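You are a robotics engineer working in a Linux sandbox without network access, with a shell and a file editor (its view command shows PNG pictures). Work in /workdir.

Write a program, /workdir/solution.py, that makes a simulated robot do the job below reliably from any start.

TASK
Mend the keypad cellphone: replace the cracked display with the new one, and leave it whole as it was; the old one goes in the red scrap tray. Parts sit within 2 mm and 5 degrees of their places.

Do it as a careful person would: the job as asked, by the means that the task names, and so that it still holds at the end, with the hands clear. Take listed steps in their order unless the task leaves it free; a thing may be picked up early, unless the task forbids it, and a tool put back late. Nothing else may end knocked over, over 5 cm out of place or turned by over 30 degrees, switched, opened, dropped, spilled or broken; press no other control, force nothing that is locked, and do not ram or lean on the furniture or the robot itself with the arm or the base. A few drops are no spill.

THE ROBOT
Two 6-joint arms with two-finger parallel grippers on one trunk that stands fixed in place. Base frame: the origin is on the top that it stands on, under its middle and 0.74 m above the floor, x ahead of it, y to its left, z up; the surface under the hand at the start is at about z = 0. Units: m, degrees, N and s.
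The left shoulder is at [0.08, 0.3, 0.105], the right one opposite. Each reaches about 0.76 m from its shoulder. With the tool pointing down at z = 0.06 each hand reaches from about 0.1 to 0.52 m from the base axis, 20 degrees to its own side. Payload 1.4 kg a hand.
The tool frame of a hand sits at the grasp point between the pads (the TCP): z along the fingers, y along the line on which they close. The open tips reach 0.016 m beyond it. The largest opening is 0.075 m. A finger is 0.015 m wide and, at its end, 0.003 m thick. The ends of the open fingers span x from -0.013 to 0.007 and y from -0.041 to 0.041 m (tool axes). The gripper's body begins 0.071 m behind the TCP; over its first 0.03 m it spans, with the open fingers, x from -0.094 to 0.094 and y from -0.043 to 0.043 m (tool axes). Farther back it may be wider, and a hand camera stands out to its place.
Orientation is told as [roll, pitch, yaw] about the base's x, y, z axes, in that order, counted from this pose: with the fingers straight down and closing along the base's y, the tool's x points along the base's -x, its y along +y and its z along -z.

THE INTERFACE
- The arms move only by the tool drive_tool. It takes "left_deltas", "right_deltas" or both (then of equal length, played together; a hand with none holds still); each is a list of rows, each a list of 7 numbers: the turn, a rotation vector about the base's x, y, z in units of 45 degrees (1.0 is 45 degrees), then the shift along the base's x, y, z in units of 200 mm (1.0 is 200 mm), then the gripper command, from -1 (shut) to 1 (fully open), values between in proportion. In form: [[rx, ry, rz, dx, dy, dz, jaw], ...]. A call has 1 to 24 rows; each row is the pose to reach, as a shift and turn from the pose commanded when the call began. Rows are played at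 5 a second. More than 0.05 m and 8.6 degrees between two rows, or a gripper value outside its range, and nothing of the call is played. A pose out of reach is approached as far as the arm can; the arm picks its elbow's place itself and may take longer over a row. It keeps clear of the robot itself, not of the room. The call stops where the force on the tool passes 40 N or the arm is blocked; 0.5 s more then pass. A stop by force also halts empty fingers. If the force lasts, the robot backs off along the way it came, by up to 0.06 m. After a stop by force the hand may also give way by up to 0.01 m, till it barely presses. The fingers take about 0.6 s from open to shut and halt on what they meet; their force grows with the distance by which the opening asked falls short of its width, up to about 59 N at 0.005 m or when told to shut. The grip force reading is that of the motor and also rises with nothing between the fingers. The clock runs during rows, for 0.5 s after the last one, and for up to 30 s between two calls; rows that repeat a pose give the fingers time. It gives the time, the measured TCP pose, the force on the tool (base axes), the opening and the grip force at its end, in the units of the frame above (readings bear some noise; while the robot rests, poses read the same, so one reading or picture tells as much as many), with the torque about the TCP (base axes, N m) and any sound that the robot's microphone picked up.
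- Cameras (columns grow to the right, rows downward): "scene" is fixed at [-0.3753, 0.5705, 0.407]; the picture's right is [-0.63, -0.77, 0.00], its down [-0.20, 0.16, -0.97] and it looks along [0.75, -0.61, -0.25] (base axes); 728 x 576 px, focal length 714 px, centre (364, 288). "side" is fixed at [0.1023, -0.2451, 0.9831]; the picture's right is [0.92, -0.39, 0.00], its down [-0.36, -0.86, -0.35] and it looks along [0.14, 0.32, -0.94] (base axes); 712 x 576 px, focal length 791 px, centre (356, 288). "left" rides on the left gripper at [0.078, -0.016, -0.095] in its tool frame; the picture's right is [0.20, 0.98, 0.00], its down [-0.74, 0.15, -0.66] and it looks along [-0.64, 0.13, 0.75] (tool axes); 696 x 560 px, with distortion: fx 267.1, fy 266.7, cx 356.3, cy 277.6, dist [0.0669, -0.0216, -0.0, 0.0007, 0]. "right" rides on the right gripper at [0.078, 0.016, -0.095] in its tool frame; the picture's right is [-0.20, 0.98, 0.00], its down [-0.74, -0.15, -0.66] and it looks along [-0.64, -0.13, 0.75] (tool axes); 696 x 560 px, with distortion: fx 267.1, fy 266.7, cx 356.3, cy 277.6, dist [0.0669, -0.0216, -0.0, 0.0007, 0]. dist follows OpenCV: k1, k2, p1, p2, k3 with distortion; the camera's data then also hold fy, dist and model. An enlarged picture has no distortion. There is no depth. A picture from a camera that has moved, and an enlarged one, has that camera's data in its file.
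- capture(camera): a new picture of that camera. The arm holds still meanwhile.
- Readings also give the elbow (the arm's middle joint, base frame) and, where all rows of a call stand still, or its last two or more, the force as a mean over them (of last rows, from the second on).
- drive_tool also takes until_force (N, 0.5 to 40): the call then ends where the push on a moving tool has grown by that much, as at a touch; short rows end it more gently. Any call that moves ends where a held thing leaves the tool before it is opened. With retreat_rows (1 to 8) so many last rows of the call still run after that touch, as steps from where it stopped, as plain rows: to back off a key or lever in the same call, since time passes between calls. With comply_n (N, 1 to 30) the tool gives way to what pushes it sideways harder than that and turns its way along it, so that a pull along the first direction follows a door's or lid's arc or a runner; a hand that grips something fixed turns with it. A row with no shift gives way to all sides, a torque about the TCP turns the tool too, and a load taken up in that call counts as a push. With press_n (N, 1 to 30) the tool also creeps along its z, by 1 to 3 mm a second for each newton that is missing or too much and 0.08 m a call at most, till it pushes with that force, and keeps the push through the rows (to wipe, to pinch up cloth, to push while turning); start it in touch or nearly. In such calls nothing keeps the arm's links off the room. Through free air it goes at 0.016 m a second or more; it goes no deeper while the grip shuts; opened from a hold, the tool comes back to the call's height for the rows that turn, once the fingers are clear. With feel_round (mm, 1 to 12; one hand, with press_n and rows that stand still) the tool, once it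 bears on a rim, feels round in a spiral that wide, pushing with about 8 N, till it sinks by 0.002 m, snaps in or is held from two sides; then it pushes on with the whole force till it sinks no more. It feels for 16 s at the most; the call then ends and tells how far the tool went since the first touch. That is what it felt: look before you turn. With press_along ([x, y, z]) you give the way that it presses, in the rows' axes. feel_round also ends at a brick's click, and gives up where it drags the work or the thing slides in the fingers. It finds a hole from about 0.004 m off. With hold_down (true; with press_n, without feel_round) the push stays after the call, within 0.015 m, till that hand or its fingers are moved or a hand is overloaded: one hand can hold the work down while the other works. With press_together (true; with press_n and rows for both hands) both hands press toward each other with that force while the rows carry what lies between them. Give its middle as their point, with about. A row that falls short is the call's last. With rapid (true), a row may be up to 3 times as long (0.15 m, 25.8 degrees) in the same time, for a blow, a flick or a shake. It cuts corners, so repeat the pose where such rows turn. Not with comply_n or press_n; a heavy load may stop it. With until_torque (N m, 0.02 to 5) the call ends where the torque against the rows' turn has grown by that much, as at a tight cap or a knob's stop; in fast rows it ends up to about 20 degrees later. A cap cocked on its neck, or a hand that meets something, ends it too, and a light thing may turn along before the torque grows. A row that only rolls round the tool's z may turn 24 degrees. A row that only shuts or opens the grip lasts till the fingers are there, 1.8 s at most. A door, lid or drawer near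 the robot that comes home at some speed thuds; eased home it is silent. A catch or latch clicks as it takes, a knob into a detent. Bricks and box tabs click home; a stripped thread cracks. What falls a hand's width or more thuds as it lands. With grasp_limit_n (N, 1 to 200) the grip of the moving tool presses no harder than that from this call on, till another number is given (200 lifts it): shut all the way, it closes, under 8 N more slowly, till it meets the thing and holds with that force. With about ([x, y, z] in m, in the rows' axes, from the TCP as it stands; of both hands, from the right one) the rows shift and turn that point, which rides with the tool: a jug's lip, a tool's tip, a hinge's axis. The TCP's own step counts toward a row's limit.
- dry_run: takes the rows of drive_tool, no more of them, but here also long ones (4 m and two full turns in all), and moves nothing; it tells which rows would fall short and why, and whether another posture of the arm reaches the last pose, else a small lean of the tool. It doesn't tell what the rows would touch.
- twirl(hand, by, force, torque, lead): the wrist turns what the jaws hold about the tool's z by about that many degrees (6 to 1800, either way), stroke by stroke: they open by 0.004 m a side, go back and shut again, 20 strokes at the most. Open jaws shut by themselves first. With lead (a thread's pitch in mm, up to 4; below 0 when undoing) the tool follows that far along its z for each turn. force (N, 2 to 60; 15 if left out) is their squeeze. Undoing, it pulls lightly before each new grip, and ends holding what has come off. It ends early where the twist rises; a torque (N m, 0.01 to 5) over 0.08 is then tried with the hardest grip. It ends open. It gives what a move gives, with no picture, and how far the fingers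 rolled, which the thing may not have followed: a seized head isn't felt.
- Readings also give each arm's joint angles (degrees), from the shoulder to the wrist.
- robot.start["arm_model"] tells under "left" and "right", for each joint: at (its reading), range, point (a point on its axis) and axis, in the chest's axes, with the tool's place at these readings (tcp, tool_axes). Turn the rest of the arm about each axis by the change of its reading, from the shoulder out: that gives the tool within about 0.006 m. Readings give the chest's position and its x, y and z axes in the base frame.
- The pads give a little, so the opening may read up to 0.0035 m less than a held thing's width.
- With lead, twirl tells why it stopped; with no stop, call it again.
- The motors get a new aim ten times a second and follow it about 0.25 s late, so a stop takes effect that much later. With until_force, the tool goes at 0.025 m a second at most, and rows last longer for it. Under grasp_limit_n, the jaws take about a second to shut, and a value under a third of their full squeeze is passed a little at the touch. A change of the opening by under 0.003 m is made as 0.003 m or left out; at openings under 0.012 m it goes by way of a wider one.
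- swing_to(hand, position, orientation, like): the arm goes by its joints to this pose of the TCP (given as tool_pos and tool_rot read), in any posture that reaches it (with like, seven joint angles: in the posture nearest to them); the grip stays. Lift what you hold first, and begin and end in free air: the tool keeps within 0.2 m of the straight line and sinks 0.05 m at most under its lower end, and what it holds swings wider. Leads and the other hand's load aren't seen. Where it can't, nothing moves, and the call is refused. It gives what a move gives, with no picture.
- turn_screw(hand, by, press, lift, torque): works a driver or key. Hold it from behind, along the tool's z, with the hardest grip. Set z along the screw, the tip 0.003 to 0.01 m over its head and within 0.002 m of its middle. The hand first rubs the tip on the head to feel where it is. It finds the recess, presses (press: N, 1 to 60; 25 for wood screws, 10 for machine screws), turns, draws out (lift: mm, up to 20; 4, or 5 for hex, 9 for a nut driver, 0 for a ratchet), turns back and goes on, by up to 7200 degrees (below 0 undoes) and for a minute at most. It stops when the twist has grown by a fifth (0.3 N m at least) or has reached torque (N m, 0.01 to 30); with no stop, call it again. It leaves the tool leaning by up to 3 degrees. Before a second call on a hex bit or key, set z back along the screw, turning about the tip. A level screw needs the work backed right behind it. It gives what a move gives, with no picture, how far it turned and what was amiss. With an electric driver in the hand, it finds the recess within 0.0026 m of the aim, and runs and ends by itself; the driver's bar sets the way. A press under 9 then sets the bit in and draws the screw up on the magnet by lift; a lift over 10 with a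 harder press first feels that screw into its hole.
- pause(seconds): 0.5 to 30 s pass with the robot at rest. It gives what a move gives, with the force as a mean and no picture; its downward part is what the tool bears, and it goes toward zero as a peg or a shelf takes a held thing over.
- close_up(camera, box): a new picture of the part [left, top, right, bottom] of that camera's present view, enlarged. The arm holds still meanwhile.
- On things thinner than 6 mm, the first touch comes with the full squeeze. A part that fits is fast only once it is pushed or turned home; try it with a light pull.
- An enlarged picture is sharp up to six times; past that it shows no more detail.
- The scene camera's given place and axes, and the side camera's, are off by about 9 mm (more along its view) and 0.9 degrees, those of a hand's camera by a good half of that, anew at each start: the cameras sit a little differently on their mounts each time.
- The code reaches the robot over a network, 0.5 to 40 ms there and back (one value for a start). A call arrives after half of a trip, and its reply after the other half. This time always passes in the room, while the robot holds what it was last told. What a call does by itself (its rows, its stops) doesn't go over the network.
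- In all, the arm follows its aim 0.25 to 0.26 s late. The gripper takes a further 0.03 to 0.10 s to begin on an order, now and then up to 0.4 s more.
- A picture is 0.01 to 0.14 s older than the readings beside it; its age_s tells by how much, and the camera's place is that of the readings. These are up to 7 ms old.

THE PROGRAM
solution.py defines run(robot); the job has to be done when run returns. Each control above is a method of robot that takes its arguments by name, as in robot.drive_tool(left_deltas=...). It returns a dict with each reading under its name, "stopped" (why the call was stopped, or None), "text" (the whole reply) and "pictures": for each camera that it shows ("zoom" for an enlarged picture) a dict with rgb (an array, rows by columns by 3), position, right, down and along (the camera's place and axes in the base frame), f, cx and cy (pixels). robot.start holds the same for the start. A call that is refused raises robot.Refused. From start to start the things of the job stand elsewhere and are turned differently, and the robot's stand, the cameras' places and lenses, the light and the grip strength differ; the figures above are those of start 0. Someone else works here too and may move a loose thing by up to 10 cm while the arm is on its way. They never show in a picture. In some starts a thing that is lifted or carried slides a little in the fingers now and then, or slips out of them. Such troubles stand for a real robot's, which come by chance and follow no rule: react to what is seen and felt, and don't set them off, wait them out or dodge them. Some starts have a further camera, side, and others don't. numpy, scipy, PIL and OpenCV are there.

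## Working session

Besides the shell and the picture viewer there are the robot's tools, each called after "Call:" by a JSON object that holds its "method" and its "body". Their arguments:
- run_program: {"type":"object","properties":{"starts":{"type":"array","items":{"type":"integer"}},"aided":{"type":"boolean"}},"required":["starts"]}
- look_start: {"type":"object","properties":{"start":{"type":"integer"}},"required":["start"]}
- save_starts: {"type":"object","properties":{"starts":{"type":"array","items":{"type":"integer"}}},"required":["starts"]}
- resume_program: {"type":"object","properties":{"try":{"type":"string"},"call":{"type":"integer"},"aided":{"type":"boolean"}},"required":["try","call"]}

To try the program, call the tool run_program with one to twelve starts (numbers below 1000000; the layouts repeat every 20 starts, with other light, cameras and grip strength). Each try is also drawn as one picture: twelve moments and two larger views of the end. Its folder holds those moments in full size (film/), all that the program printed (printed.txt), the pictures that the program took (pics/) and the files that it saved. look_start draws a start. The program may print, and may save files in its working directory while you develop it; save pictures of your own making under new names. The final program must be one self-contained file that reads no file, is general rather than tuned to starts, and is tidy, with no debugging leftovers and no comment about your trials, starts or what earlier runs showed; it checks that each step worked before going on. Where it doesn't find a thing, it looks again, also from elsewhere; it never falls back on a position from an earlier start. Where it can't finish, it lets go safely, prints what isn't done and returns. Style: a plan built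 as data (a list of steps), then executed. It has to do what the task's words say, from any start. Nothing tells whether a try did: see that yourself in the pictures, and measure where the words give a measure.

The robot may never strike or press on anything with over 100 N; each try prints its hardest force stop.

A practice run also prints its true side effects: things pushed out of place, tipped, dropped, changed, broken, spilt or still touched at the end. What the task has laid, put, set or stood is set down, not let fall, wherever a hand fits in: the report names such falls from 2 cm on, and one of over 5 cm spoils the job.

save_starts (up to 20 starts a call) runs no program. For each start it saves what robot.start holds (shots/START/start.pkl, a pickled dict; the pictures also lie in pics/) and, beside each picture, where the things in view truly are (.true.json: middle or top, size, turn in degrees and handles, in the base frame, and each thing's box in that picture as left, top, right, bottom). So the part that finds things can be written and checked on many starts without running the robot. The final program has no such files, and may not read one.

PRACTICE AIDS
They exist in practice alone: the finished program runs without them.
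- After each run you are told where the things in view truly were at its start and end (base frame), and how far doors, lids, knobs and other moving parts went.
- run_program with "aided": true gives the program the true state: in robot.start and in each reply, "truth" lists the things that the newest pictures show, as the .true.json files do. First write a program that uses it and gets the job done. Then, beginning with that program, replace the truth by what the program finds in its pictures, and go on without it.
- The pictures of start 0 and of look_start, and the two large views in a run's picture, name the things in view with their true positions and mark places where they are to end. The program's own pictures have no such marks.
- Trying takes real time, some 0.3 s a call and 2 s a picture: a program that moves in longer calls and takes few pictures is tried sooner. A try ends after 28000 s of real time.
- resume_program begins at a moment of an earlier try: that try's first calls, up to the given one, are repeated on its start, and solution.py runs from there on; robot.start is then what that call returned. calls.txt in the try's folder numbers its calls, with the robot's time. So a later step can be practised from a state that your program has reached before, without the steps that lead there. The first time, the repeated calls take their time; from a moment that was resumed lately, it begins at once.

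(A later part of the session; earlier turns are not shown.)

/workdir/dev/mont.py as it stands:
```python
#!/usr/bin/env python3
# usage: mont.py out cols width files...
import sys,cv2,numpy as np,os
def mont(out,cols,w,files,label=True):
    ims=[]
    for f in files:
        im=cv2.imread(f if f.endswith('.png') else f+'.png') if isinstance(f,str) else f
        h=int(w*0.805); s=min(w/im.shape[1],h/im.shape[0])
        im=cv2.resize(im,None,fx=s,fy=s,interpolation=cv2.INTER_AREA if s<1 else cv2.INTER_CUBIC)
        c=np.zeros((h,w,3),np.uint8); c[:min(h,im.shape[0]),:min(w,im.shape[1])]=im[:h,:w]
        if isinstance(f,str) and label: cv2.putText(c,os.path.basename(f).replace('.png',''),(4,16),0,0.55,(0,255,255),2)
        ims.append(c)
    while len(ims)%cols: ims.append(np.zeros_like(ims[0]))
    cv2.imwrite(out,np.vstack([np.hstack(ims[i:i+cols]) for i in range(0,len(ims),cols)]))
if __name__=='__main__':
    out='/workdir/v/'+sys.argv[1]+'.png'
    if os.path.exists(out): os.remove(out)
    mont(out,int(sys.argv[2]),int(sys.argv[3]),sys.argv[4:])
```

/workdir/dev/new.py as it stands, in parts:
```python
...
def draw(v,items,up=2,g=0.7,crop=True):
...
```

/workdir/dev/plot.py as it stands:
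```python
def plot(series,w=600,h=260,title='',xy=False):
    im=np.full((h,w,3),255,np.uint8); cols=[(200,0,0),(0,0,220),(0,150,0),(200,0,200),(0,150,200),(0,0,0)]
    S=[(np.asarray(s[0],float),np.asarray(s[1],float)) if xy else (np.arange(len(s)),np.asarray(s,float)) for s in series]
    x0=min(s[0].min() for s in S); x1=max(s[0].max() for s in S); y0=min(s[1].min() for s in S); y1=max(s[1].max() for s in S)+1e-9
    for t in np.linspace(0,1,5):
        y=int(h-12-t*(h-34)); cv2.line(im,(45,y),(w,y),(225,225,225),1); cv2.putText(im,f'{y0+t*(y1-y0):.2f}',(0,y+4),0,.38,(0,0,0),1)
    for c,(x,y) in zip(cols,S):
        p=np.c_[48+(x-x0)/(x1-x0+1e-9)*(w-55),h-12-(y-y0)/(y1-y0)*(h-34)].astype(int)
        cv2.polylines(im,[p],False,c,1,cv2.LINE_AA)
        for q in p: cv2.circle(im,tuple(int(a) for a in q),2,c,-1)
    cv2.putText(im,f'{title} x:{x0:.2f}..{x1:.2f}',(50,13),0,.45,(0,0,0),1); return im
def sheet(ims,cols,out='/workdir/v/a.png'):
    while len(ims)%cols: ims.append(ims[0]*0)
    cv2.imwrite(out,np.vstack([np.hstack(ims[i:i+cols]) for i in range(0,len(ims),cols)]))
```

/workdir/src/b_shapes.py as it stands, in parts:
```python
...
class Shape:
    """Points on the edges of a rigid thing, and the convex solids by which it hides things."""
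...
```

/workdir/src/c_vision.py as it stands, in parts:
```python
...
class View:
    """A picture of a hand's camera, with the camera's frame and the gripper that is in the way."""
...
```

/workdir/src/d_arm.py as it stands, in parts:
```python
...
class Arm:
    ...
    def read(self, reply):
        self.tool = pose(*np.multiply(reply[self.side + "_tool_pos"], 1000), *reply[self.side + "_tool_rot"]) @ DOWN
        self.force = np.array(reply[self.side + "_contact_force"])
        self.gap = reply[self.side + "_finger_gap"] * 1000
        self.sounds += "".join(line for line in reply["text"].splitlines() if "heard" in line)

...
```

Call:
{"method": "run_program", "body": {"starts": [0,6,11], "aided": true}}

```text
start 0: the program ran to its end; ended at 244 s after 173 calls; force stops 0; side effects: none; picture: runs/012_start0/film.png
truly, at the start (base frame, m): new display middle [0.192, 0.005, 0.014], turned -107.0 degrees; grey chassis middle [0.305, 0.11, 0.031], turned -90.0 degrees; red back cover middle [0.305, 0.11, 0.035], turned -90.0 degrees; scrap top [0.365, -0.12, 0.004], turned -90.0 degrees; ribbed parts rest middle [0.3, 0.335, 0.006], turned -90.0 degrees; leaflet middle [0.567, 0.212, 0.133], turned -77.0 degrees; red scrap tray middle [0.365, -0.12, 0.013], turned -90.0 degrees; spare part rest middle [0.192, 0.005, 0.006], turned -107.0 degrees
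truly, at the end (base frame, m): new display middle [0.192, 0.005, 0.014], turned -107.0 degrees; long green board middle [0.376, 0.336, 0.013], turned -90.0 degrees; white battery middle [0.225, 0.334, 0.015], turned -90.0 degrees; grey chassis middle [0.201, 0.131, 0.006], turned -90.0 degrees; red back cover middle [0.299, 0.335, 0.01], turned -90.0 degrees; cracked display middle [0.213, -0.1, 0.002], turned 0.0 degrees; scrap top [0.365, -0.12, 0.004], turned -90.0 degrees; spare part rest middle [0.192, 0.005, 0.006], turned -107.0 degrees; ribbed parts rest middle [0.3, 0.335, 0.006], turned -90.0 degrees; red scrap tray middle [0.365, -0.12, 0.013], turned -90.0 degrees; leaflet middle [0.567, 0.212, 0.133], turned -77.0 degrees
173 discard cracked display !! the cracked display is not where it was
FAILED 173 discard cracked display Trouble('the cracked display is not where it was')
calls 173 t 244.4 cpu 25

start 6: the program ran to its end; ended at 39 s after 18 calls; force stops 0; side effects: none; picture: runs/012_start6/film.png
truly, at the start (base frame, m): new display middle [0.227, 0.094, 0.014], turned -116.0 degrees; grey chassis middle [0.355, 0.16, 0.031], turned -90.0 degrees; red back cover middle [0.355, 0.16, 0.035], turned -90.0 degrees; scrap top [0.415, -0.07, 0.004], turned -90.0 degrees; ribbed parts rest middle [0.35, 0.385, 0.006], turned -90.0 degrees; red scrap tray middle [0.415, -0.07, 0.013], turned -90.0 degrees; leaflet middle [0.625, 0.124, 0.133], turned -104.0 degrees; spare part rest middle [0.227, 0.094, 0.006], turned -116.0 degrees
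truly, at the end (base frame, m): new display middle [0.227, 0.094, 0.014], turned -116.0 degrees; grey chassis middle [0.355, 0.16, 0.031], turned -90.0 degrees; red back cover middle [0.355, 0.16, 0.035], turned -90.0 degrees; scrap top [0.415, -0.07, 0.004], turned -90.0 degrees; ribbed parts rest middle [0.35, 0.385, 0.006], turned -90.0 degrees; spare part rest middle [0.227, 0.094, 0.006], turned -116.0 degrees; red scrap tray middle [0.415, -0.07, 0.013], turned -90.0 degrees; leaflet middle [0.625, 0.124, 0.133], turned -104.0 degrees
18 survey  !! the scrap tray is not found
FAILED 18 survey  Trouble('the scrap tray is not found')
calls 18 t 39.4 cpu 12

start 11: the program ran to its end; ended at 200 s after 149 calls; force stops 0; side effects: none; picture: runs/012_start11/film.png
truly, at the start (base frame, m): new display middle [0.285, -0.15, 0.014], turned -76.0 degrees; grey chassis middle [0.355, 0.01, 0.031], turned -90.0 degrees; red back cover middle [0.355, 0.01, 0.035], turned -90.0 degrees; scrap top [0.415, -0.22, 0.004], turned -90.0 degrees; red scrap tray middle [0.415, -0.22, 0.013], turned -90.0 degrees; ribbed parts rest middle [0.35, 0.235, 0.006], turned -90.0 degrees; spare part rest middle [0.285, -0.15, 0.006], turned -76.0 degrees; leaflet middle [0.606, 0.131, 0.133], turned -98.0 degrees
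truly, at the end (base frame, m): new display middle [0.285, -0.15, 0.014], turned -76.0 degrees; long green board middle [0.423, 0.236, 0.013], turned -90.0 degrees; white battery middle [0.274, 0.236, 0.015], turned -90.0 degrees; grey chassis middle [0.246, 0.003, 0.006], turned -90.0 degrees; red back cover middle [0.349, 0.234, 0.01], turned -90.0 degrees; cracked display middle [0.355, -0.008, 0.025], turned -90.0 degrees; scrap top [0.415, -0.22, 0.004], turned -90.0 degrees; ribbed parts rest middle [0.35, 0.235, 0.006], turned -90.0 degrees; red scrap tray middle [0.415, -0.22, 0.013], turned -90.0 degrees; leaflet middle [0.606, 0.131, 0.133], turned -98.0 degrees; spare part rest middle [0.285, -0.15, 0.006], turned -76.0 degrees
149 put_aside board  !! the board is not where it was set down
FAILED 149 put_aside board  Trouble('the board is not where it was set down')
calls 149 t 199.5 cpu 22
```

```bash
cd /workdir; grep -v '^.....truth' runs/012_start0/log.txt | sed -n '40,135p' | cut -c1-215
```

```text
  19    l 15x[1.69 -243.99 -40.80 -1.69 0.11 -40.21]  T [309.00 104.10 80.10 -0.40 -0.50 -90.20] F [-3.2, 1.6, -1.2] gap 62.2  
  20   search q20 phone 0.66/398 moved [2.58 -2.26 -0.06 1.68 -1.14 0.39] at [305.74 100.41 1.86 1.11 -1.86 -89.81] 1.0s
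  21    l 5x[-4.71 -1.28 -4.09 -1.36 -1.51 0.42]  T [304.70 102.40 74.40 0.80 -1.60 -90.10] F [2.6, -2.4, 0.3] gap 62.2  
  22    l 2x[-0.41 0.42 1.61 -0.26 -0.31 0.30]  T [303.70 102.60 76.10 1.20 -2.00 -90.00] F [3.6, -2.6, 0.8] gap 62.2  
  23   track q23 phone 0.69/369 moved [0.73 -0.38 1.03 0.06 0.06 -0.11] at [305.34 99.72 2.91 1.18 -1.80 -89.92] 0.1s
  24    l 5x[0.44 -1.06 -15.03 0.20 0.02 0.08]  T [305.30 101.10 63.90 1.50 -2.40 -90.00] F [-0.7, 0.1, 1.6] gap 62.2  
  25    l 2x[-1.16 0.44 -2.83 0.60 0.32 0.07]  T [303.60 100.70 61.00 1.10 -1.90 -89.60] F [-0.1, 1.8, -0.1] gap 62.2  
  26   track q26 phone 0.68/358 moved [-0.59 -0.49 -0.44 -0.07 0.10 -0.01] at [304.86 100.29 2.44 1.11 -1.69 -89.92] 0.1s
  27    l 5x[0.25 1.13 -6.39 0.21 -0.01 -0.32]  T [303.10 101.50 53.70 0.90 -1.70 -89.50] F [-0.9, 0.4, 2.2] gap 62.2  
  28    l 2x[0.75 0.33 0.91 0.01 -0.21 -0.42]  T [303.10 101.40 53.80 0.90 -1.60 -89.60] F [-3.1, 3.1, 0.7] gap 62.2  
  29    l 2x[0.75 0.43 0.81 -0.09 -0.21 -0.32]  T [303.40 102.20 53.50 0.90 -1.70 -89.60] F [3.1, -3.4, 0.3] gap 62.2  
  30    l 2x[0.45 -0.37 1.11 0.01 -0.21 -0.32]  T [303.60 101.80 53.70 1.00 -1.70 -90.20] F [0.7, -0.9, -0.9] gap 62.2  
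  31    l 2x[0.30 -0.06 -2.09 0.01 -0.11 0.28]  T [304.00 101.20 53.20 1.10 -1.70 -90.30] F [0.9, -0.5, 0.1] gap 62.2  
  32    l 2x[-0.10 0.54 -1.59 0.01 -0.01 0.38]  T [304.20 102.60 51.30 1.10 -1.80 -90.00] F [2.7, -2.7, 0.7] gap 62.2  
  33    l 2x[-0.30 -0.86 0.31 0.11 -0.01 0.08]  T [304.00 101.80 51.40 1.20 -1.80 -90.20] F [1.7, -0.8, 0.6] gap 62.2  
  33 -- grasp left back cover t=56.5
  34    l 3x[0.00 0.00 0.00 0.00 0.00 0.00] {'grasp_limit_n': 200} T [304.40 102.00 51.20 1.10 -1.70 -90.10] F [-3.0, 4.1, -0.3] gap 47.0  
  34 -- lift left t=57.8
  35    l 9x[-0.58 0.89 29.98 0.00 0.00 0.00]  SEAT [1.78 1.28 28.54 0.10 -0.10 0.00] F [0.8, 0.4, -2.8] gap 47.0  ['heard: pop']
  36   search q36 back cover 0.86/115 moved [0.45 0.74 -0.54 0.81 0.81 0.40] at [305.74 99.82 61.71 2.01 -1.00 -89.51] 0.2s
  36 == put_aside back cover  t=60.1
  36 -- lay left ribbed rest t=60.1
  37    l 15x[-1.65 236.96 0.20 2.20 0.51 -0.34]  T [302.50 339.20 81.50 1.20 0.40 -89.70] F [3.1, -0.5, 1.0] gap 47.0  
  38   search q38 back cover 0.85/116 moved [-1.92 -0.34 1.25 -0.09 -0.06 -0.38] at [302.74 340.51 64.65 1.93 1.15 -89.49] 0.2s
  38   search q38 ribbed rest 0.96/195 moved [-0.46 -0.98 2.15 0.10 -0.22 0.30] at [303.04 338.02 1.82 1.61 0.98 -89.55] 0.4s
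  39    l 5x[-0.33 -2.89 -36.84 -0.17 0.32 -0.05]  T [300.70 336.50 46.30 0.80 0.40 -90.30] F [-1.0, 1.1, 0.5] gap 47.0  
  40    l 2x[1.47 -0.19 -1.64 -0.17 -0.08 0.54]  T [301.40 336.70 44.10 0.40 0.40 -90.10] F [-2.8, 0.4, -0.6] gap 47.0  
  41   search q41 back cover 0.88/116 moved [-0.06 0.09 0.23 0.14 0.15 0.31] at [301.49 338.06 27.48 1.28 1.30 -89.59] 0.2s
  41   track q41 ribbed rest 0.95/190 moved [1.83 -1.06 0.11 -0.02 -0.05 -0.16] at [302.00 336.18 1.87 1.59 0.94 -89.71] 0.0s
  42    l 5x[0.11 -1.96 -14.60 -0.36 -0.31 -0.13]  T [303.50 335.90 30.60 1.10 0.20 -90.10] F [-0.2, 0.5, 1.8] gap 47.0  
  43    l 2x[-1.99 -1.16 -1.10 -0.16 0.39 -0.13]  T [302.70 334.60 29.40 0.90 0.20 -90.40] F [-0.7, 0.7, 0.8] gap 47.0  
  44    l 2x[-1.19 0.14 0.10 -0.16 0.19 0.17]  T [301.80 334.00 28.80 0.70 0.20 -90.30] F [-0.1, 0.1, 0.5] gap 47.0  
  45    l 2x[-0.29 0.74 0.70 -0.16 -0.01 0.07]  T [301.40 334.40 29.00 0.80 0.00 -90.10] F [3.4, -0.9, -0.3] gap 47.0  
  46    l 20x[0.35 -0.00 -25.00 0.00 0.00 0.00] {'until_force': 5} T [300.00 334.70 25.40 0.50 0.00 -90.00] F [-0.8, 0.9, 1.2] gap 47.0 stopped in row 6 (left hand): the force on the tool changed by as much as was a
  46 -- release left t=73.3
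  47    l 3x[0.00 0.00 0.00 0.00 0.00 0.00]  T [300.40 334.60 25.70 0.60 -0.20 -89.90] F [-2.0, 0.6, -0.8] gap 58.1  
  48    l 5x[-0.43 -0.29 17.99 0.00 0.00 0.00]  T [300.90 334.80 42.10 0.60 -0.20 -89.80] F [0.0, 0.3, -1.7] gap 58.1  
  49   search q49 back cover 1.00/148 moved [-0.27 0.24 0.09 0.33 -0.04 0.04] at [300.36 336.21 8.87 1.70 0.86 -89.45] 0.3s
  49 == take_out battery t=76.1
  49 -- close_in left phone  t=76.1
  50    l 5x[0.00 0.00 37.90 -0.00 -0.00 -0.00]  T [299.70 334.20 79.80 0.50 -0.50 -89.90] F [-0.2, -1.3, -2.0] gap 48.1  
  51    l 15x[4.22 -234.98 0.20 -1.19 -0.61 -0.01]  T [304.20 96.90 80.60 1.20 -2.20 -90.30] F [-3.3, 3.4, -1.6] gap 48.1  
  52   search q52 phone 0.73/526 moved [-0.52 0.46 0.79 -0.18 0.06 0.05] at [305.30 100.83 3.22 0.93 -1.63 -89.87] 0.9s
  53    l 2x[-0.08 3.52 -3.95 0.57 0.27 0.42]  T [303.70 100.20 78.60 0.90 -1.90 -89.80] F [0.1, -1.1, 1.3] gap 48.1  
  54    l 2x[0.42 0.22 -1.95 0.27 -0.03 -0.07]  T [303.80 100.70 76.20 0.50 -1.50 -89.70] F [-1.4, -0.1, 1.0] gap 48.1  
  55   track q55 phone 0.73/537 moved [-1.33 1.03 -0.31 -0.04 0.36 0.35] at [306.33 102.16 2.89 0.87 -1.29 -89.51] 0.1s
  56    l 5x[1.67 0.24 -15.87 0.22 -0.37 0.20]  T [304.70 102.00 60.90 0.80 -1.10 -89.60] F [-0.2, 0.2, 1.5] gap 48.1  
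  57   track q57 phone 0.74/526 moved [-0.25 -0.30 -0.33 0.09 -0.25 -0.07] at [306.04 102.40 2.55 0.97 -1.53 -89.59] 0.1s
  58    l 5x[0.48 -0.74 -6.91 -0.43 -0.17 0.01]  T [305.70 100.10 54.20 1.20 -1.40 -89.60] F [-0.3, 0.2, 1.2] gap 48.1  
  59    l 2x[-0.52 1.16 -0.21 -0.13 0.23 0.01]  T [305.50 102.20 52.70 1.00 -1.40 -89.30] F [1.1, -1.3, 0.9] gap 48.1  
  60    l 2x[-0.32 -0.94 1.29 -0.13 0.03 -0.29]  T [305.40 102.00 53.00 1.00 -1.40 -89.40] F [-1.2, 1.0, -1.0] gap 48.1  
  61    l 2x[-0.22 -0.74 0.99 -0.13 0.03 -0.19]  T [304.90 101.10 53.50 1.10 -1.40 -89.50] F [1.4, -1.4, -0.6] gap 48.1  
  62    l 2x[0.33 0.08 -2.51 -0.13 0.13 -0.09]  T [305.60 101.70 52.30 1.10 -1.50 -89.40] F [2.2, -2.7, -0.4] gap 48.1  
  63    l 2x[-0.37 -0.52 -1.31 -0.03 0.13 -0.19]  T [305.90 102.00 51.90 1.00 -1.50 -89.50] F [-1.3, 0.0, 0.2] gap 48.1  
  64    l 2x[-0.67 -0.82 -0.91 -0.03 0.03 -0.09]  T [305.70 101.10 51.60 1.00 -1.60 -89.60] F [-0.6, 0.1, 1.0] gap 48.1  
  65    l 2x[-0.47 0.08 -0.61 0.07 0.03 0.01]  T [304.80 101.80 50.90 0.90 -1.50 -89.60] F [0.1, -0.4, 1.2] gap 48.1  
  66    l 2x[0.43 -0.62 0.09 -0.03 -0.07 0.01]  T [304.40 101.30 50.80 0.90 -1.50 -89.70] F [-0.2, -0.1, 0.5] gap 48.1  
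  67    l 2x[0.83 -0.12 0.19 -0.03 -0.07 0.11]  T [304.70 101.50 50.50 0.90 -1.40 -89.70] F [-2.0, 3.2, -0.3] gap 48.1  
  67 -- grasp left battery t=95.7
  68    l 3x[0.00 0.00 0.00 0.00 0.00 0.00] {'grasp_limit_n': 200} T [304.00 101.00 50.40 0.90 -1.50 -89.70] F [1.1, -1.0, 2.8] gap 32.9  
  68 -- lift left t=97.0
  69    l 9x[-0.51 0.80 29.99 0.00 0.00 0.00]  SEAT [2.12 2.33 26.83 0.30 -0.30 -0.10] F [0.2, -0.1, -1.6] gap 32.9  
  70   search q70 battery 0.89/83 moved [2.58 -1.35 0.03 0.56 -0.40 -0.30] at [306.08 96.75 60.79 1.83 -2.22 -90.00] 0.2s
  70 == put_aside battery  t=99.4
  70 -- lay left ribbed rest t=99.4
  71    l 17x[-79.32 237.97 2.70 3.16 0.26 0.28]  T [227.40 335.10 82.00 1.10 0.90 -89.10] F [2.2, -0.6, 0.9] gap 32.9  
  72   search q72 battery 0.82/82 moved [-0.91 -0.21 1.45 -0.45 0.81 -0.37] at [227.40 333.83 66.83 1.27 1.30 -89.64] 0.1s
  72   search q72 ribbed rest 0.80/225 moved [-2.33 0.33 2.79 0.03 0.04 0.14] at [302.24 338.46 4.71 1.62 0.97 -89.57] 0.3s
  73    l 5x[-1.12 3.64 -32.26 -0.32 -0.35 0.07]  T [223.60 340.50 50.50 1.00 0.90 -89.10] F [-0.1, -0.1, 0.9] gap 32.9  
  74    l 2x[2.68 -1.76 -0.76 -0.32 -0.45 0.06]  T [225.30 340.30 49.50 1.00 0.80 -89.10] F [-1.2, -0.8, -0.4] gap 32.9  
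  75    l 2x[0.98 -1.56 0.24 -0.22 -0.45 0.06]  T [227.60 338.40 49.60 1.80 0.80 -89.60] F [2.8, 0.5, 0.3] gap 32.9  
  76   search q76 battery 0.93/82 moved [0.14 0.26 -0.25 0.65 -0.16 0.62] at [228.05 336.97 34.19 2.64 1.03 -89.52] 0.1s
  76   track q76 ribbed rest 0.80/202 moved [2.51 -0.15 0.29 0.09 -0.25 -0.29] at [302.10 335.94 4.96 1.70 0.73 -89.87] 0.0s
  77    l 5x[-1.16 -1.30 -14.47 -0.30 0.94 -0.34]  T [226.40 338.60 36.00 1.00 0.50 -89.30] F [1.3, -0.4, 0.5] gap 32.9  
  78    l 2x[0.04 -1.50 -0.87 -0.00 0.14 -0.64]  T [226.90 336.00 34.50 0.80 0.60 -90.20] F [1.2, 0.1, 0.4] gap 32.9  
  79    l 2x[-0.46 1.10 0.63 -0.10 -0.06 0.25]  T [226.40 336.90 35.10 1.00 0.50 -89.90] F [2.1, -0.4, 1.4] gap 32.9  
  80    l 20x[0.44 0.22 -25.00 0.00 0.00 0.00] {'until_force': 5} T [225.70 336.80 31.70 0.80 0.60 -90.00] F [-3.0, 1.1, 1.7] gap 32.9 stopped in row 6 (left hand): the force on the tool changed by as much as was as
  80 -- release left t=112.5
  81    l 3x[0.00 0.00 0.00 0.00 0.00 0.00]  T [225.50 338.50 31.10 0.80 0.40 -89.60] F [-2.8, -0.7, -2.1] gap 44.0  
  82    l 5x[-0.51 -0.26 17.99 0.00 0.00 0.00]  T [227.70 336.90 48.80 1.10 0.30 -89.90] F [0.5, 0.9, -2.3] gap 44.0  
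  83   search q83 battery 0.97/102 moved [0.36 0.37 -0.15 0.02 0.27 -0.09] at [226.25 334.95 16.14 1.66 1.10 -90.01] 0.2s
  83 == take_out chassis t=115.3
  83 -- close_in left phone  t=115.3
  84    l 5x[0.00 0.00 31.20 -0.00 -0.00 -0.00]  T [226.90 337.00 80.30 1.20 0.40 -90.00] F [0.4, -0.7, -0.1] gap 61.1  
  85    l 17x[78.42 -233.49 -0.30 -1.93 0.23 0.41]  T [306.10 102.50 80.70 1.30 -1.90 -90.10] F [-3.2, 3.3, -1.2] gap 61.1  
  86   search q86 phone 0.78/555 moved [2.14 -1.10 0.37 -0.04 -0.32 -0.26] at [304.95 100.26 2.96 0.93 -1.85 -89.86] 0.7s
  87    l 5x[-2.25 -0.08 -10.69 0.05 0.37 0.23]  T [303.00 104.30 70.40 0.60 -1.30 -89.90] F [-1.8, 2.6, 0.0] gap 61.1  
  88    l 2x[0.85 -1.88 -0.39 -0.55 -0.33 0.05]  T [303.30 102.80 70.40 0.80 -1.50 -89.80] F [-2.9, 3.0, -0.7] gap 61.1  
  89   track q89 phone 0.73/523 moved [0.26 -0.17 -0.14 -0.08 0.05 -0.04] at [304.79 99.99 2.82 0.86 -1.79 -89.89] 0.1s
  90    l 5x[0.72 -1.22 -16.51 -0.29 -0.06 -0.09]  T [305.20 100.80 54.10 1.00 -2.20 -89.70] F [0.4, 0.4, 1.5] gap 61.1  
  91   track q91 phone 0.61/491 moved [0.04 0.70 -1.05 0.05 0.69 0.20] at [305.50 99.92 1.79 0.91 -1.11 -89.68] 0.1s
  92    l 5x[-0.41 -0.01 -7.23 1.09 0.10 0.02]  T [303.40 100.40 46.60 0.50 -1.60 -89.80] F [-0.9, 3.0, 0.8] gap 61.1  
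  93    l 2x[1.39 0.39 0.27 0.49 -0.40 0.13]  T [304.10 100.00 45.70 0.40 -1.40 -89.70] F [-3.0, 2.7, -1.0] gap 61.1  
  94    l 2x[0.69 0.79 1.17 0.30 -0.50 0.03]  T [304.80 100.70 46.60 1.00 -1.00 -89.60] F [2.1, -2.0, 0.5] gap 61.1  
  95    l 2x[0.03 0.03 -2.73 -0.11 0.09 -0.08]  T [305.20 100.20 44.70 1.10 -1.10 -89.60] F [1.3, -0.2, 0.7] gap 61.1  
  96    l 2x[-0.37 0.53 -0.83 -0.01 0.19 -0.08]  T [305.20 100.70 44.30 1.10 -1.00 -89.60] F [1.2, -0.6, 0.9] gap 61.1  
```

```bash
cd /workdir; grep -v '^.....truth' runs/012_start0/log.txt | sed -n '136,240p' | grep -v ' 2x\[' | cut -c1-200; grep -h 'search\|track' runs/012_start11/log.txt | tail -22 | cut -c1-170; grep -h 'tray' runs/012_start6/log.txt | cut -c1-170 | head -7
cat > dev/fits.py <<'E'
#!/usr/bin/env python3
# usage: fits.py RUN cols width pic[:name]...   draws the recorded fits
exec(open('/workdir/dev/new.py').read())
def load(run): return pickle.load(open(f'/workdir/runs/{run}/fits.pkl','rb'))
def view_of(run,f):
    im=cv2.imread(f"/workdir/runs/{run}/q{f['pic']:04d}.jpg")[:,:,::-1]; b=Shape(); b.solids=f['blinds']
    return View({**f['lens'],'rgb':im},f['camera'],b)
def shape_of(f): s=Shape(); vars(s).update(f['shape']); return s
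if __name__=='__main__':
    ims=[]; run=None
    for a in sys.argv[3:]:
        if '_start' in a: run=a; F=load(run); continue
        pic,_,name=a.partition(':'); fs=[f for f in F if f['pic']==int(pic) and name in f['name']]
        ims.append(draw(view_of(run,fs[0]),[(shape_of(f),f['frame'],view_of(run,f)) for f in fs],crop=bool(name)))
    import os; os.path.exists('/workdir/v/a.png') and os.remove('/workdir/v/a.png')
    mont('/workdir/v/a.png',int(sys.argv[1]),int(sys.argv[2]),ims)
E
chmod +x dev/fits.py
```

```text
  96 -- grasp left chassis t=131.2
  97    l 3x[0.00 0.00 0.00 0.00 0.00 0.00] {'grasp_limit_n': 200} T [304.00 101.10 44.20 0.80 -1.00 -89.50] F [-4.5, 2.5, -0.4] gap 46.2  
  97 -- lift left t=133.0
  98    l 9x[-0.48 0.58 29.99 0.00 0.00 0.00]  SEAT [1.32 1.35 26.56 0.10 -0.00 -0.10] F [0.5, -0.5, -2.3] gap 46.2  ['heard: pop']
  99   search q99 chassis 0.97/207 moved [-2.04 -0.86 1.43 0.71 0.06 0.01] at [305.16 101.64 53.86 1.72 -1.05 -89.77] 0.2s
  99 == put_aside chassis  t=135.3
  99 -- free_spot left left t=135.3
  99 -- lay left t=135.3
 100    l 5x[0.00 0.00 9.20 -0.00 0.00 -0.00]  SEAT [-1.16 0.11 37.81 0.71 0.16 -0.09] F [1.4, 0.3, -1.9] gap 46.2  
 101    l 8x[-106.83 17.75 -0.60 -0.34 0.99 0.07]  T [198.30 120.40 82.40 0.30 -1.00 -90.00] F [2.5, -3.5, 1.0] gap 46.2  
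 102    l 5x[-0.73 -1.75 -45.66 -0.24 0.50 0.48]  T [198.20 118.40 37.80 0.20 -1.20 -89.40] F [-0.5, 0.2, 1.5] gap 46.2  
 103    l 20x[0.09 -0.52 -24.99 0.00 0.00 0.00] {'until_force': 5} T [198.00 118.80 20.00 0.20 -0.90 -89.40] F [-1.2, 1.2, 1.9] gap 46.2 stopped in row 18 (left hand): the force on the tool changed by
 103 -- release left t=144.9
 104    l 3x[0.00 0.00 0.00 0.00 0.00 0.00]  T [198.70 119.20 20.20 0.10 -1.00 -89.10] F [-2.1, 2.2, -0.5] gap 57.3  
 105    l 5x[-0.32 0.30 17.99 0.00 0.00 0.00]  T [199.10 118.50 35.90 0.20 -1.10 -89.20] F [0.1, -0.2, -2.4] gap 57.3  
 106   search q106 chassis 0.80/261 moved [1.24 0.91 -0.66 0.46 -0.45 0.33] at [198.98 118.93 2.43 1.48 -1.41 -89.25] 0.2s
 106 == take_out board t=147.5
 106 -- close_in left phone  t=147.5
 107    l 5x[0.00 0.00 44.10 -0.00 -0.00 -0.00]  T [198.20 118.50 80.70 0.20 -1.10 -89.30] F [0.4, 1.4, -3.1] gap 57.3  
 108    l 8x[106.64 -17.78 -0.70 -0.00 -0.71 -0.37]  T [304.70 100.40 81.40 0.90 -1.30 -89.00] F [-2.4, 2.2, -1.1] gap 57.3  
 109   search q109 phone 0.79/545 moved [-1.45 0.49 1.04 -0.25 -0.22 0.03] at [305.97 101.39 2.81 0.65 -1.33 -89.66] 0.7s
 110    l 5x[0.51 2.53 -12.12 -0.03 0.25 -0.66]  T [304.60 103.70 70.80 0.50 -1.00 -89.50] F [0.2, -0.2, 1.0] gap 57.3  
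 112   track q112 phone 0.81/531 moved [-0.14 0.02 0.03 0.19 -0.19 0.04] at [306.00 101.53 2.84 0.84 -1.52 -89.62] 0.0s
 113    l 5x[-0.05 -0.24 -14.99 -0.32 -0.14 -0.02]  T [305.50 103.30 54.50 0.70 -1.90 -89.70] F [-0.5, -0.7, 1.8] gap 57.3  
 114   track q114 phone 0.83/519 moved [-0.08 -0.55 -0.20 0.05 -0.09 -0.03] at [305.45 101.61 2.63 0.89 -1.61 -89.66] 0.1s
 115    l 5x[-0.75 -0.45 -7.40 0.29 -0.19 0.05]  T [304.30 102.00 46.90 0.80 -1.80 -90.00] F [0.6, 1.0, 1.7] gap 57.3  
 117 -- grasp left board t=159.7
 118    l 3x[0.00 0.00 0.00 0.00 0.00 0.00] {'grasp_limit_n': 20} T [305.70 102.80 43.20 0.80 -1.50 -89.80] F [0.0, 0.2, -0.4] gap 43.3  
 118 -- lift left t=165.6
 119    l 9x[-0.47 0.84 29.98 0.00 0.00 0.00]  SEAT [1.54 -0.57 26.48 -0.30 0.00 0.00] F [0.2, 0.9, -1.6] gap 41.1  
 120   search q120 board 0.77/181 moved [0.90 0.87 -0.57 -2.41 -0.12 -0.51] at [304.93 100.65 55.58 -1.81 -1.72 -90.17] 0.2s
 120 == put_aside board  t=167.9
 120 -- lay left ribbed rest t=167.9
 121    l 5x[0.00 0.00 10.30 -0.00 0.00 -0.00]  SEAT [2.32 -0.05 37.02 -2.81 -0.02 -0.51] F [1.1, -0.1, -2.4] gap 41.1  
 122    l 14x[71.41 234.28 -0.80 2.35 -3.61 0.33]  T [375.50 336.30 80.90 4.10 0.30 -88.70] F [4.2, -0.2, 0.8] gap 41.1  
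 123   search q123 board 0.80/181 moved [0.13 0.04 0.08 -0.87 0.07 0.03] at [376.58 335.29 66.87 0.91 0.17 -89.05] 0.2s
 123   search q123 ribbed rest 0.71/181 moved [-1.44 1.05 -4.80 -0.08 0.27 0.30] at [303.28 337.45 0.21 1.62 0.99 -89.56] 0.4s
 124    l 5x[0.61 1.94 -32.56 0.82 -0.70 -0.53]  T [376.00 338.30 50.30 5.10 1.10 -89.40] F [0.5, -0.5, 2.3] gap 41.1  
 126   search q126 board 0.79/181 moved [-0.16 -0.01 0.16 0.20 0.25 0.12] at [377.64 337.17 34.43 1.91 1.42 -89.72] 0.3s
 126   track q126 ribbed rest 0.67/156 moved [1.58 -0.83 -0.58 -0.08 -0.08 -0.17] at [302.48 335.87 -0.43 1.54 0.91 -89.74] 0.0s
 127    l 5x[-0.55 -1.14 -15.85 -0.51 0.37 -0.01]  T [375.50 338.50 32.70 4.50 1.20 -89.40] F [-0.4, -0.8, 1.4] gap 41.1  
 130    l 20x[1.96 0.40 -24.92 0.00 0.00 0.00] {'until_force': 5} T [376.20 336.80 28.20 4.50 1.00 -89.70] F [-3.6, 0.5, 1.2] gap 41.1 stopped in row 7 (left hand): the force on the tool changed by as
 130 -- release left t=181.7
 131    l 3x[0.00 0.00 0.00 0.00 0.00 0.00]  T [376.50 336.60 28.40 4.60 1.00 -89.80] F [-3.4, 0.5, 0.0] gap 53.3  
 132    l 5x[-0.48 -0.35 17.99 0.00 0.00 0.00]  T [377.10 335.70 44.80 4.70 0.90 -89.80] F [1.0, 0.0, -2.2] gap 53.3  
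 133   search q133 board 0.63/195 moved [-1.23 0.41 0.74 0.48 -0.28 0.42] at [377.73 337.31 15.10 2.00 0.83 -89.51] 0.2s
 133 == take_out cracked display t=184.7
 133 -- close_in left phone  t=184.7
 134    l 5x[0.00 0.00 35.20 0.00 0.00 0.00]  T [377.80 335.10 79.10 4.50 1.00 -90.00] F [0.4, 0.4, -1.7] gap 50.0  
 135    l 15x[-72.88 -250.35 0.90 -2.62 3.60 0.32]  T [306.00 84.90 82.40 1.70 -2.00 -89.70] F [-2.7, 2.8, -1.0] gap 50.0  
 136   search q136 phone 0.91/668 moved [1.14 -0.52 -0.13 -0.24 0.33 0.04] at [304.94 100.46 2.52 0.64 -1.27 -89.61] 0.8s
 137    l 5x[-1.68 -0.98 -13.90 0.72 1.06 0.06]  T [303.50 85.00 69.80 0.40 -0.90 -89.50] F [-0.1, -0.4, 2.2] gap 50.0  
 141   track q141 phone 0.89/653 moved [-1.00 0.46 0.35 0.20 -0.24 0.09] at [305.39 101.47 2.85 0.84 -1.52 -89.53] 0.0s
 142    l 5x[-0.10 0.98 -15.30 0.09 -0.44 -0.21]  T [303.50 84.70 54.30 0.60 -1.70 -89.40] F [1.2, -1.5, 0.8] gap 50.0  
 144   track q144 phone 0.90/649 moved [0.08 -0.10 -0.07 0.28 0.08 -0.04] at [305.30 101.38 2.78 1.12 -1.44 -89.57] 0.1s
 145    l 5x[0.87 -0.32 -6.59 0.36 -0.42 -0.26]  T [304.00 83.30 46.10 0.80 -1.70 -89.60] F [0.7, -0.6, 1.0] gap 50.0  
 152 -- grasp left cracked display t=205.6
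 153    l 3x[0.00 0.00 0.00 0.00 0.00 0.00] {'grasp_limit_n': 20} T [304.30 85.20 44.00 0.90 -1.20 -89.70] F [-3.1, 2.0, 0.3] gap 34.0  
 153 -- lift left t=207.9
 154    l 9x[-0.59 0.75 29.98 0.00 0.00 0.00]  SEAT [1.53 0.33 27.87 -0.01 -0.10 -0.20] F [0.0, 0.5, -1.3] gap 34.0  
 155   search q155 cracked display 0.98/145 moved [-0.20 -0.48 0.29 -0.17 0.25 -0.40] at [304.29 83.34 54.40 0.96 -1.29 -90.17] 0.2s
 155 == discard cracked display t=210.2
 155 -- pass_over left right t=210.2
 155 -- free_spot left right t=210.2
 155 -- lay left t=210.2
 156    l 5x[0.00 0.00 8.10 -0.00 0.00 -0.00]  SEAT [0.85 -0.32 35.58 -0.27 0.34 -0.61] F [0.6, 0.3, -2.1] gap 34.0  
 157    l 21x[-35.35 -130.99 0.70 -1.64 2.45 90.56]  T [268.60 -45.60 83.90 -1.90 -0.90 0.20] F [-0.7, 0.9, 0.1] gap 34.0  
 158    l 5x[-0.15 -0.39 -45.62 0.10 0.34 0.52]  T [267.60 -44.20 38.70 -1.10 -0.30 0.80] F [-2.2, 3.0, -0.5] gap 34.0  
 161    l 20x[0.32 -0.78 -24.99 0.00 0.00 0.00] {'until_force': 5} T [269.70 -47.10 21.50 -2.10 -0.80 0.90] F [2.1, -1.5, 3.8] gap 34.0 stopped in row 20 (left hand): the force on the tool changed by 
 161 -- release left t=225.2
 162    l 3x[0.00 0.00 0.00 0.00 0.00 0.00]  T [269.50 -47.20 21.70 -2.10 -0.80 0.90] F [0.4, -0.1, -0.2] gap 45.1  
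 163    l 5x[-0.26 0.64 17.99 0.00 0.00 0.00]  T [270.80 -47.40 35.70 -2.10 -0.70 1.00] F [0.7, -1.1, -2.7] gap 45.1  
 164   search q164 cracked display 0.93/162 moved [0.81 0.26 0.91 0.16 -0.38 0.22] at [271.42 -47.52 4.92 -1.89 -1.17 0.86] 0.2s
 165    l 5x[0.00 0.00 44.30 -0.00 -0.00 -0.00]  T [270.20 -47.00 80.00 -2.10 -0.70 0.90] F [0.8, 0.1, -2.1] gap 45.1  
 166    l 24x[36.00 390.41 40.00 2.27 -0.24 -50.88]  T [306.80 342.70 123.00 0.10 0.50 -49.10] F [2.9, -1.6, 1.9] gap 45.1  
 167 -- pick_up right cracked display t=236.5
 167 -- close_in right cracked display  t=236.5
 168    r 19x[-34.98 296.98 -40.30 0.08 -0.65 -48.73]  T [269.90 -49.00 81.10 0.10 0.20 1.10] F [-2.3, -2.9, -1.4] gap 48.8  
 169   search q169 cracked display 0.88/191 moved [-0.92 7.45 1.22 0.47 2.14 2.26] at [270.38 -40.08 1.22 0.47 2.14 3.12] 0.2s
 170    r 5x[2.09 8.66 -37.31 0.29 1.96 2.02]  T [273.60 -41.00 44.70 0.00 1.50 2.30] F [-1.5, -2.4, 0.6] gap 48.8  
 173   track q173 cracked display 0.00/191 moved [0.00 0.00 0.00 0.00 0.00 -0.00] at [270.38 -40.08 1.22 0.47 2.14 3.12] 0.0s
 173 !! Trouble('the cracked display is not where it was')
 173 Traceback (most recent call last):
  58   track q58 phone 0.74/580 moved [-0.41 0.27 0.19 0.49 0.57 0.04] at [351.69 12.23 0.20 -2.42 -0.64 -90.65] 0.1s
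  60   track q60 phone 0.73/534 moved [0.70 0.51 0.14 -0.36 -0.45 -0.05] at [352.20 11.52 0.32 -2.77 -1.09 -90.68] 0.1s
  69   search q69 battery 0.93/97 moved [-0.24 0.57 -0.35 0.53 -0.24 0.03] at [356.36 8.67 62.74 -1.85 -1.83 -90.63] 0.2s
  71   search q71 battery 0.86/85 moved [-0.79 -0.16 1.17 -0.64 0.82 -0.59] at [272.24 235.41 61.40 -3.17 -0.64 -90.96] 0.1s
  71   search q71 ribbed rest 0.81/222 moved [-0.18 -0.75 -2.41 0.03 0.20 0.22] at [347.44 234.39 -4.51 -1.68 -1.11 -90.36] 0.4s
  74   search q74 battery 0.94/96 moved [-0.07 0.10 0.07 0.36 0.06 0.37] at [274.06 235.39 30.34 -1.01 -1.16 -90.27] 0.1s
  74   track q74 ribbed rest 0.79/211 moved [-0.45 0.61 -0.50 -0.16 -0.13 0.04] at [348.04 234.82 -5.03 -1.84 -1.24 -90.32] 0.0s
  82   search q82 battery 0.99/134 moved [-0.17 -0.35 0.66 -0.10 0.18 0.27] at [271.39 236.37 11.92 -2.01 -0.66 -90.42] 0.2s
  85   search q85 phone 0.80/560 moved [0.33 -1.46 -0.63 -0.13 0.01 -0.13] at [350.71 11.20 -0.23 -2.90 -1.09 -90.81] 0.9s
  90   track q90 phone 0.65/540 moved [-0.38 1.89 0.70 0.17 0.44 0.36] at [352.64 11.56 0.36 -2.73 -0.64 -90.47] 0.1s
  93   track q93 phone 0.71/523 moved [-0.23 -0.14 -0.78 -0.00 -0.40 -0.20] at [352.47 11.79 -0.41 -2.73 -1.04 -90.65] 0.1s
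 105   search q105 chassis 0.93/214 moved [-0.98 0.26 1.11 0.58 0.25 0.12] at [356.18 12.38 52.43 -2.05 -0.88 -90.54] 0.2s
 113   search q113 chassis 0.87/260 moved [-0.34 -0.48 0.76 0.11 0.31 0.08] at [244.18 6.99 1.42 -2.44 -0.37 -90.48] 0.2s
 116   search q116 phone 0.75/593 moved [-0.34 -0.71 -0.04 -0.29 0.31 0.02] at [351.76 12.13 -0.42 -3.02 -0.73 -90.64] 0.8s
 119   track q119 phone 0.86/576 moved [0.15 0.82 0.10 0.27 -0.03 0.02] at [352.58 11.97 -0.36 -2.75 -0.76 -90.62] 0.1s
 124   track q124 phone 0.85/565 moved [-0.64 0.72 1.09 0.03 -0.32 0.13] at [353.36 12.62 0.68 -2.72 -1.07 -90.47] 0.1s
 136   search q136 board 0.79/203 moved [0.28 0.55 -1.32 -0.40 -0.34 -0.29] at [357.75 12.31 54.90 -3.02 -1.72 -90.54] 0.2s
 139   search q139 board 0.76/203 moved [0.21 0.09 -0.19 -0.27 0.04 0.11] at [420.43 234.88 62.11 -3.29 -1.38 -90.04] 0.2s
 139   search q139 ribbed rest 0.69/183 moved [-0.65 0.17 4.62 0.25 -0.11 -0.10] at [348.36 235.57 -0.44 -1.59 -1.35 -90.42] 0.4s
 141   search q141 board 0.67/202 moved [-0.58 -0.07 0.88 1.64 0.50 0.16] at [424.08 235.82 30.27 0.35 -1.07 -90.09] 0.2s
 141   track q141 ribbed rest 0.62/160 moved [-0.69 0.98 -0.38 -0.02 -0.15 -0.11] at [349.33 236.24 -0.86 -1.61 -1.51 -90.52] 0.0s
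 149   search q149 board 0.54/258 moved [-0.36 -0.54 1.83 0.36 0.04 0.05] at [422.10 236.48 11.12 -1.50 -1.23 -90.56] 0.3s
   6   search q6 scrap tray 0.27/98 moved [165.47 -97.47 0.14 3.25 -1.14 -36.46] at [344.54 132.90 0.14 3.25 -1.14 -91.26] 0.2s
   8   search q8 scrap tray 0.32/138 moved [60.58 35.11 -6.76 -2.03 0.40 175.36] at [343.96 128.14 -6.76 -2.03 0.40 90.26] 0.2s
  10   search q10 scrap tray 0.39/115 moved [111.84 -20.11 14.30 7.37 0.81 -156.49] at [150.45 -12.95 14.30 7.37 0.81 88.41] 0.2s
  13   search q13 scrap tray 0.43/112 moved [207.54 -15.61 1.99 -4.24 1.69 24.52] at [430.44 -96.12 1.99 -4.24 1.69 89.62] 0.3s
  15   search q15 scrap tray 0.31/119 moved [101.65 -131.13 1.11 -5.92 -4.27 96.01] at [425.05 -63.92 1.11 -5.92 -4.27 -173.89] 0.2s
  17   search q17 scrap tray 0.29/117 moved [-40.04 -186.44 14.31 -1.55 -1.47 160.68] at [401.34 -37.04 14.31 -1.55 -1.47 -84.52] 0.3s
  18 !! Trouble('the scrap tray is not found')
```

```bash
cd /workdir; dev/fits.py 4 480 012_start0 169 173 26:phone 91:phone 120:board 133:board 012_start11 149:board 141 012_start6 13:tray 15:tray 17:tray 13
```

```text
(no output)
```

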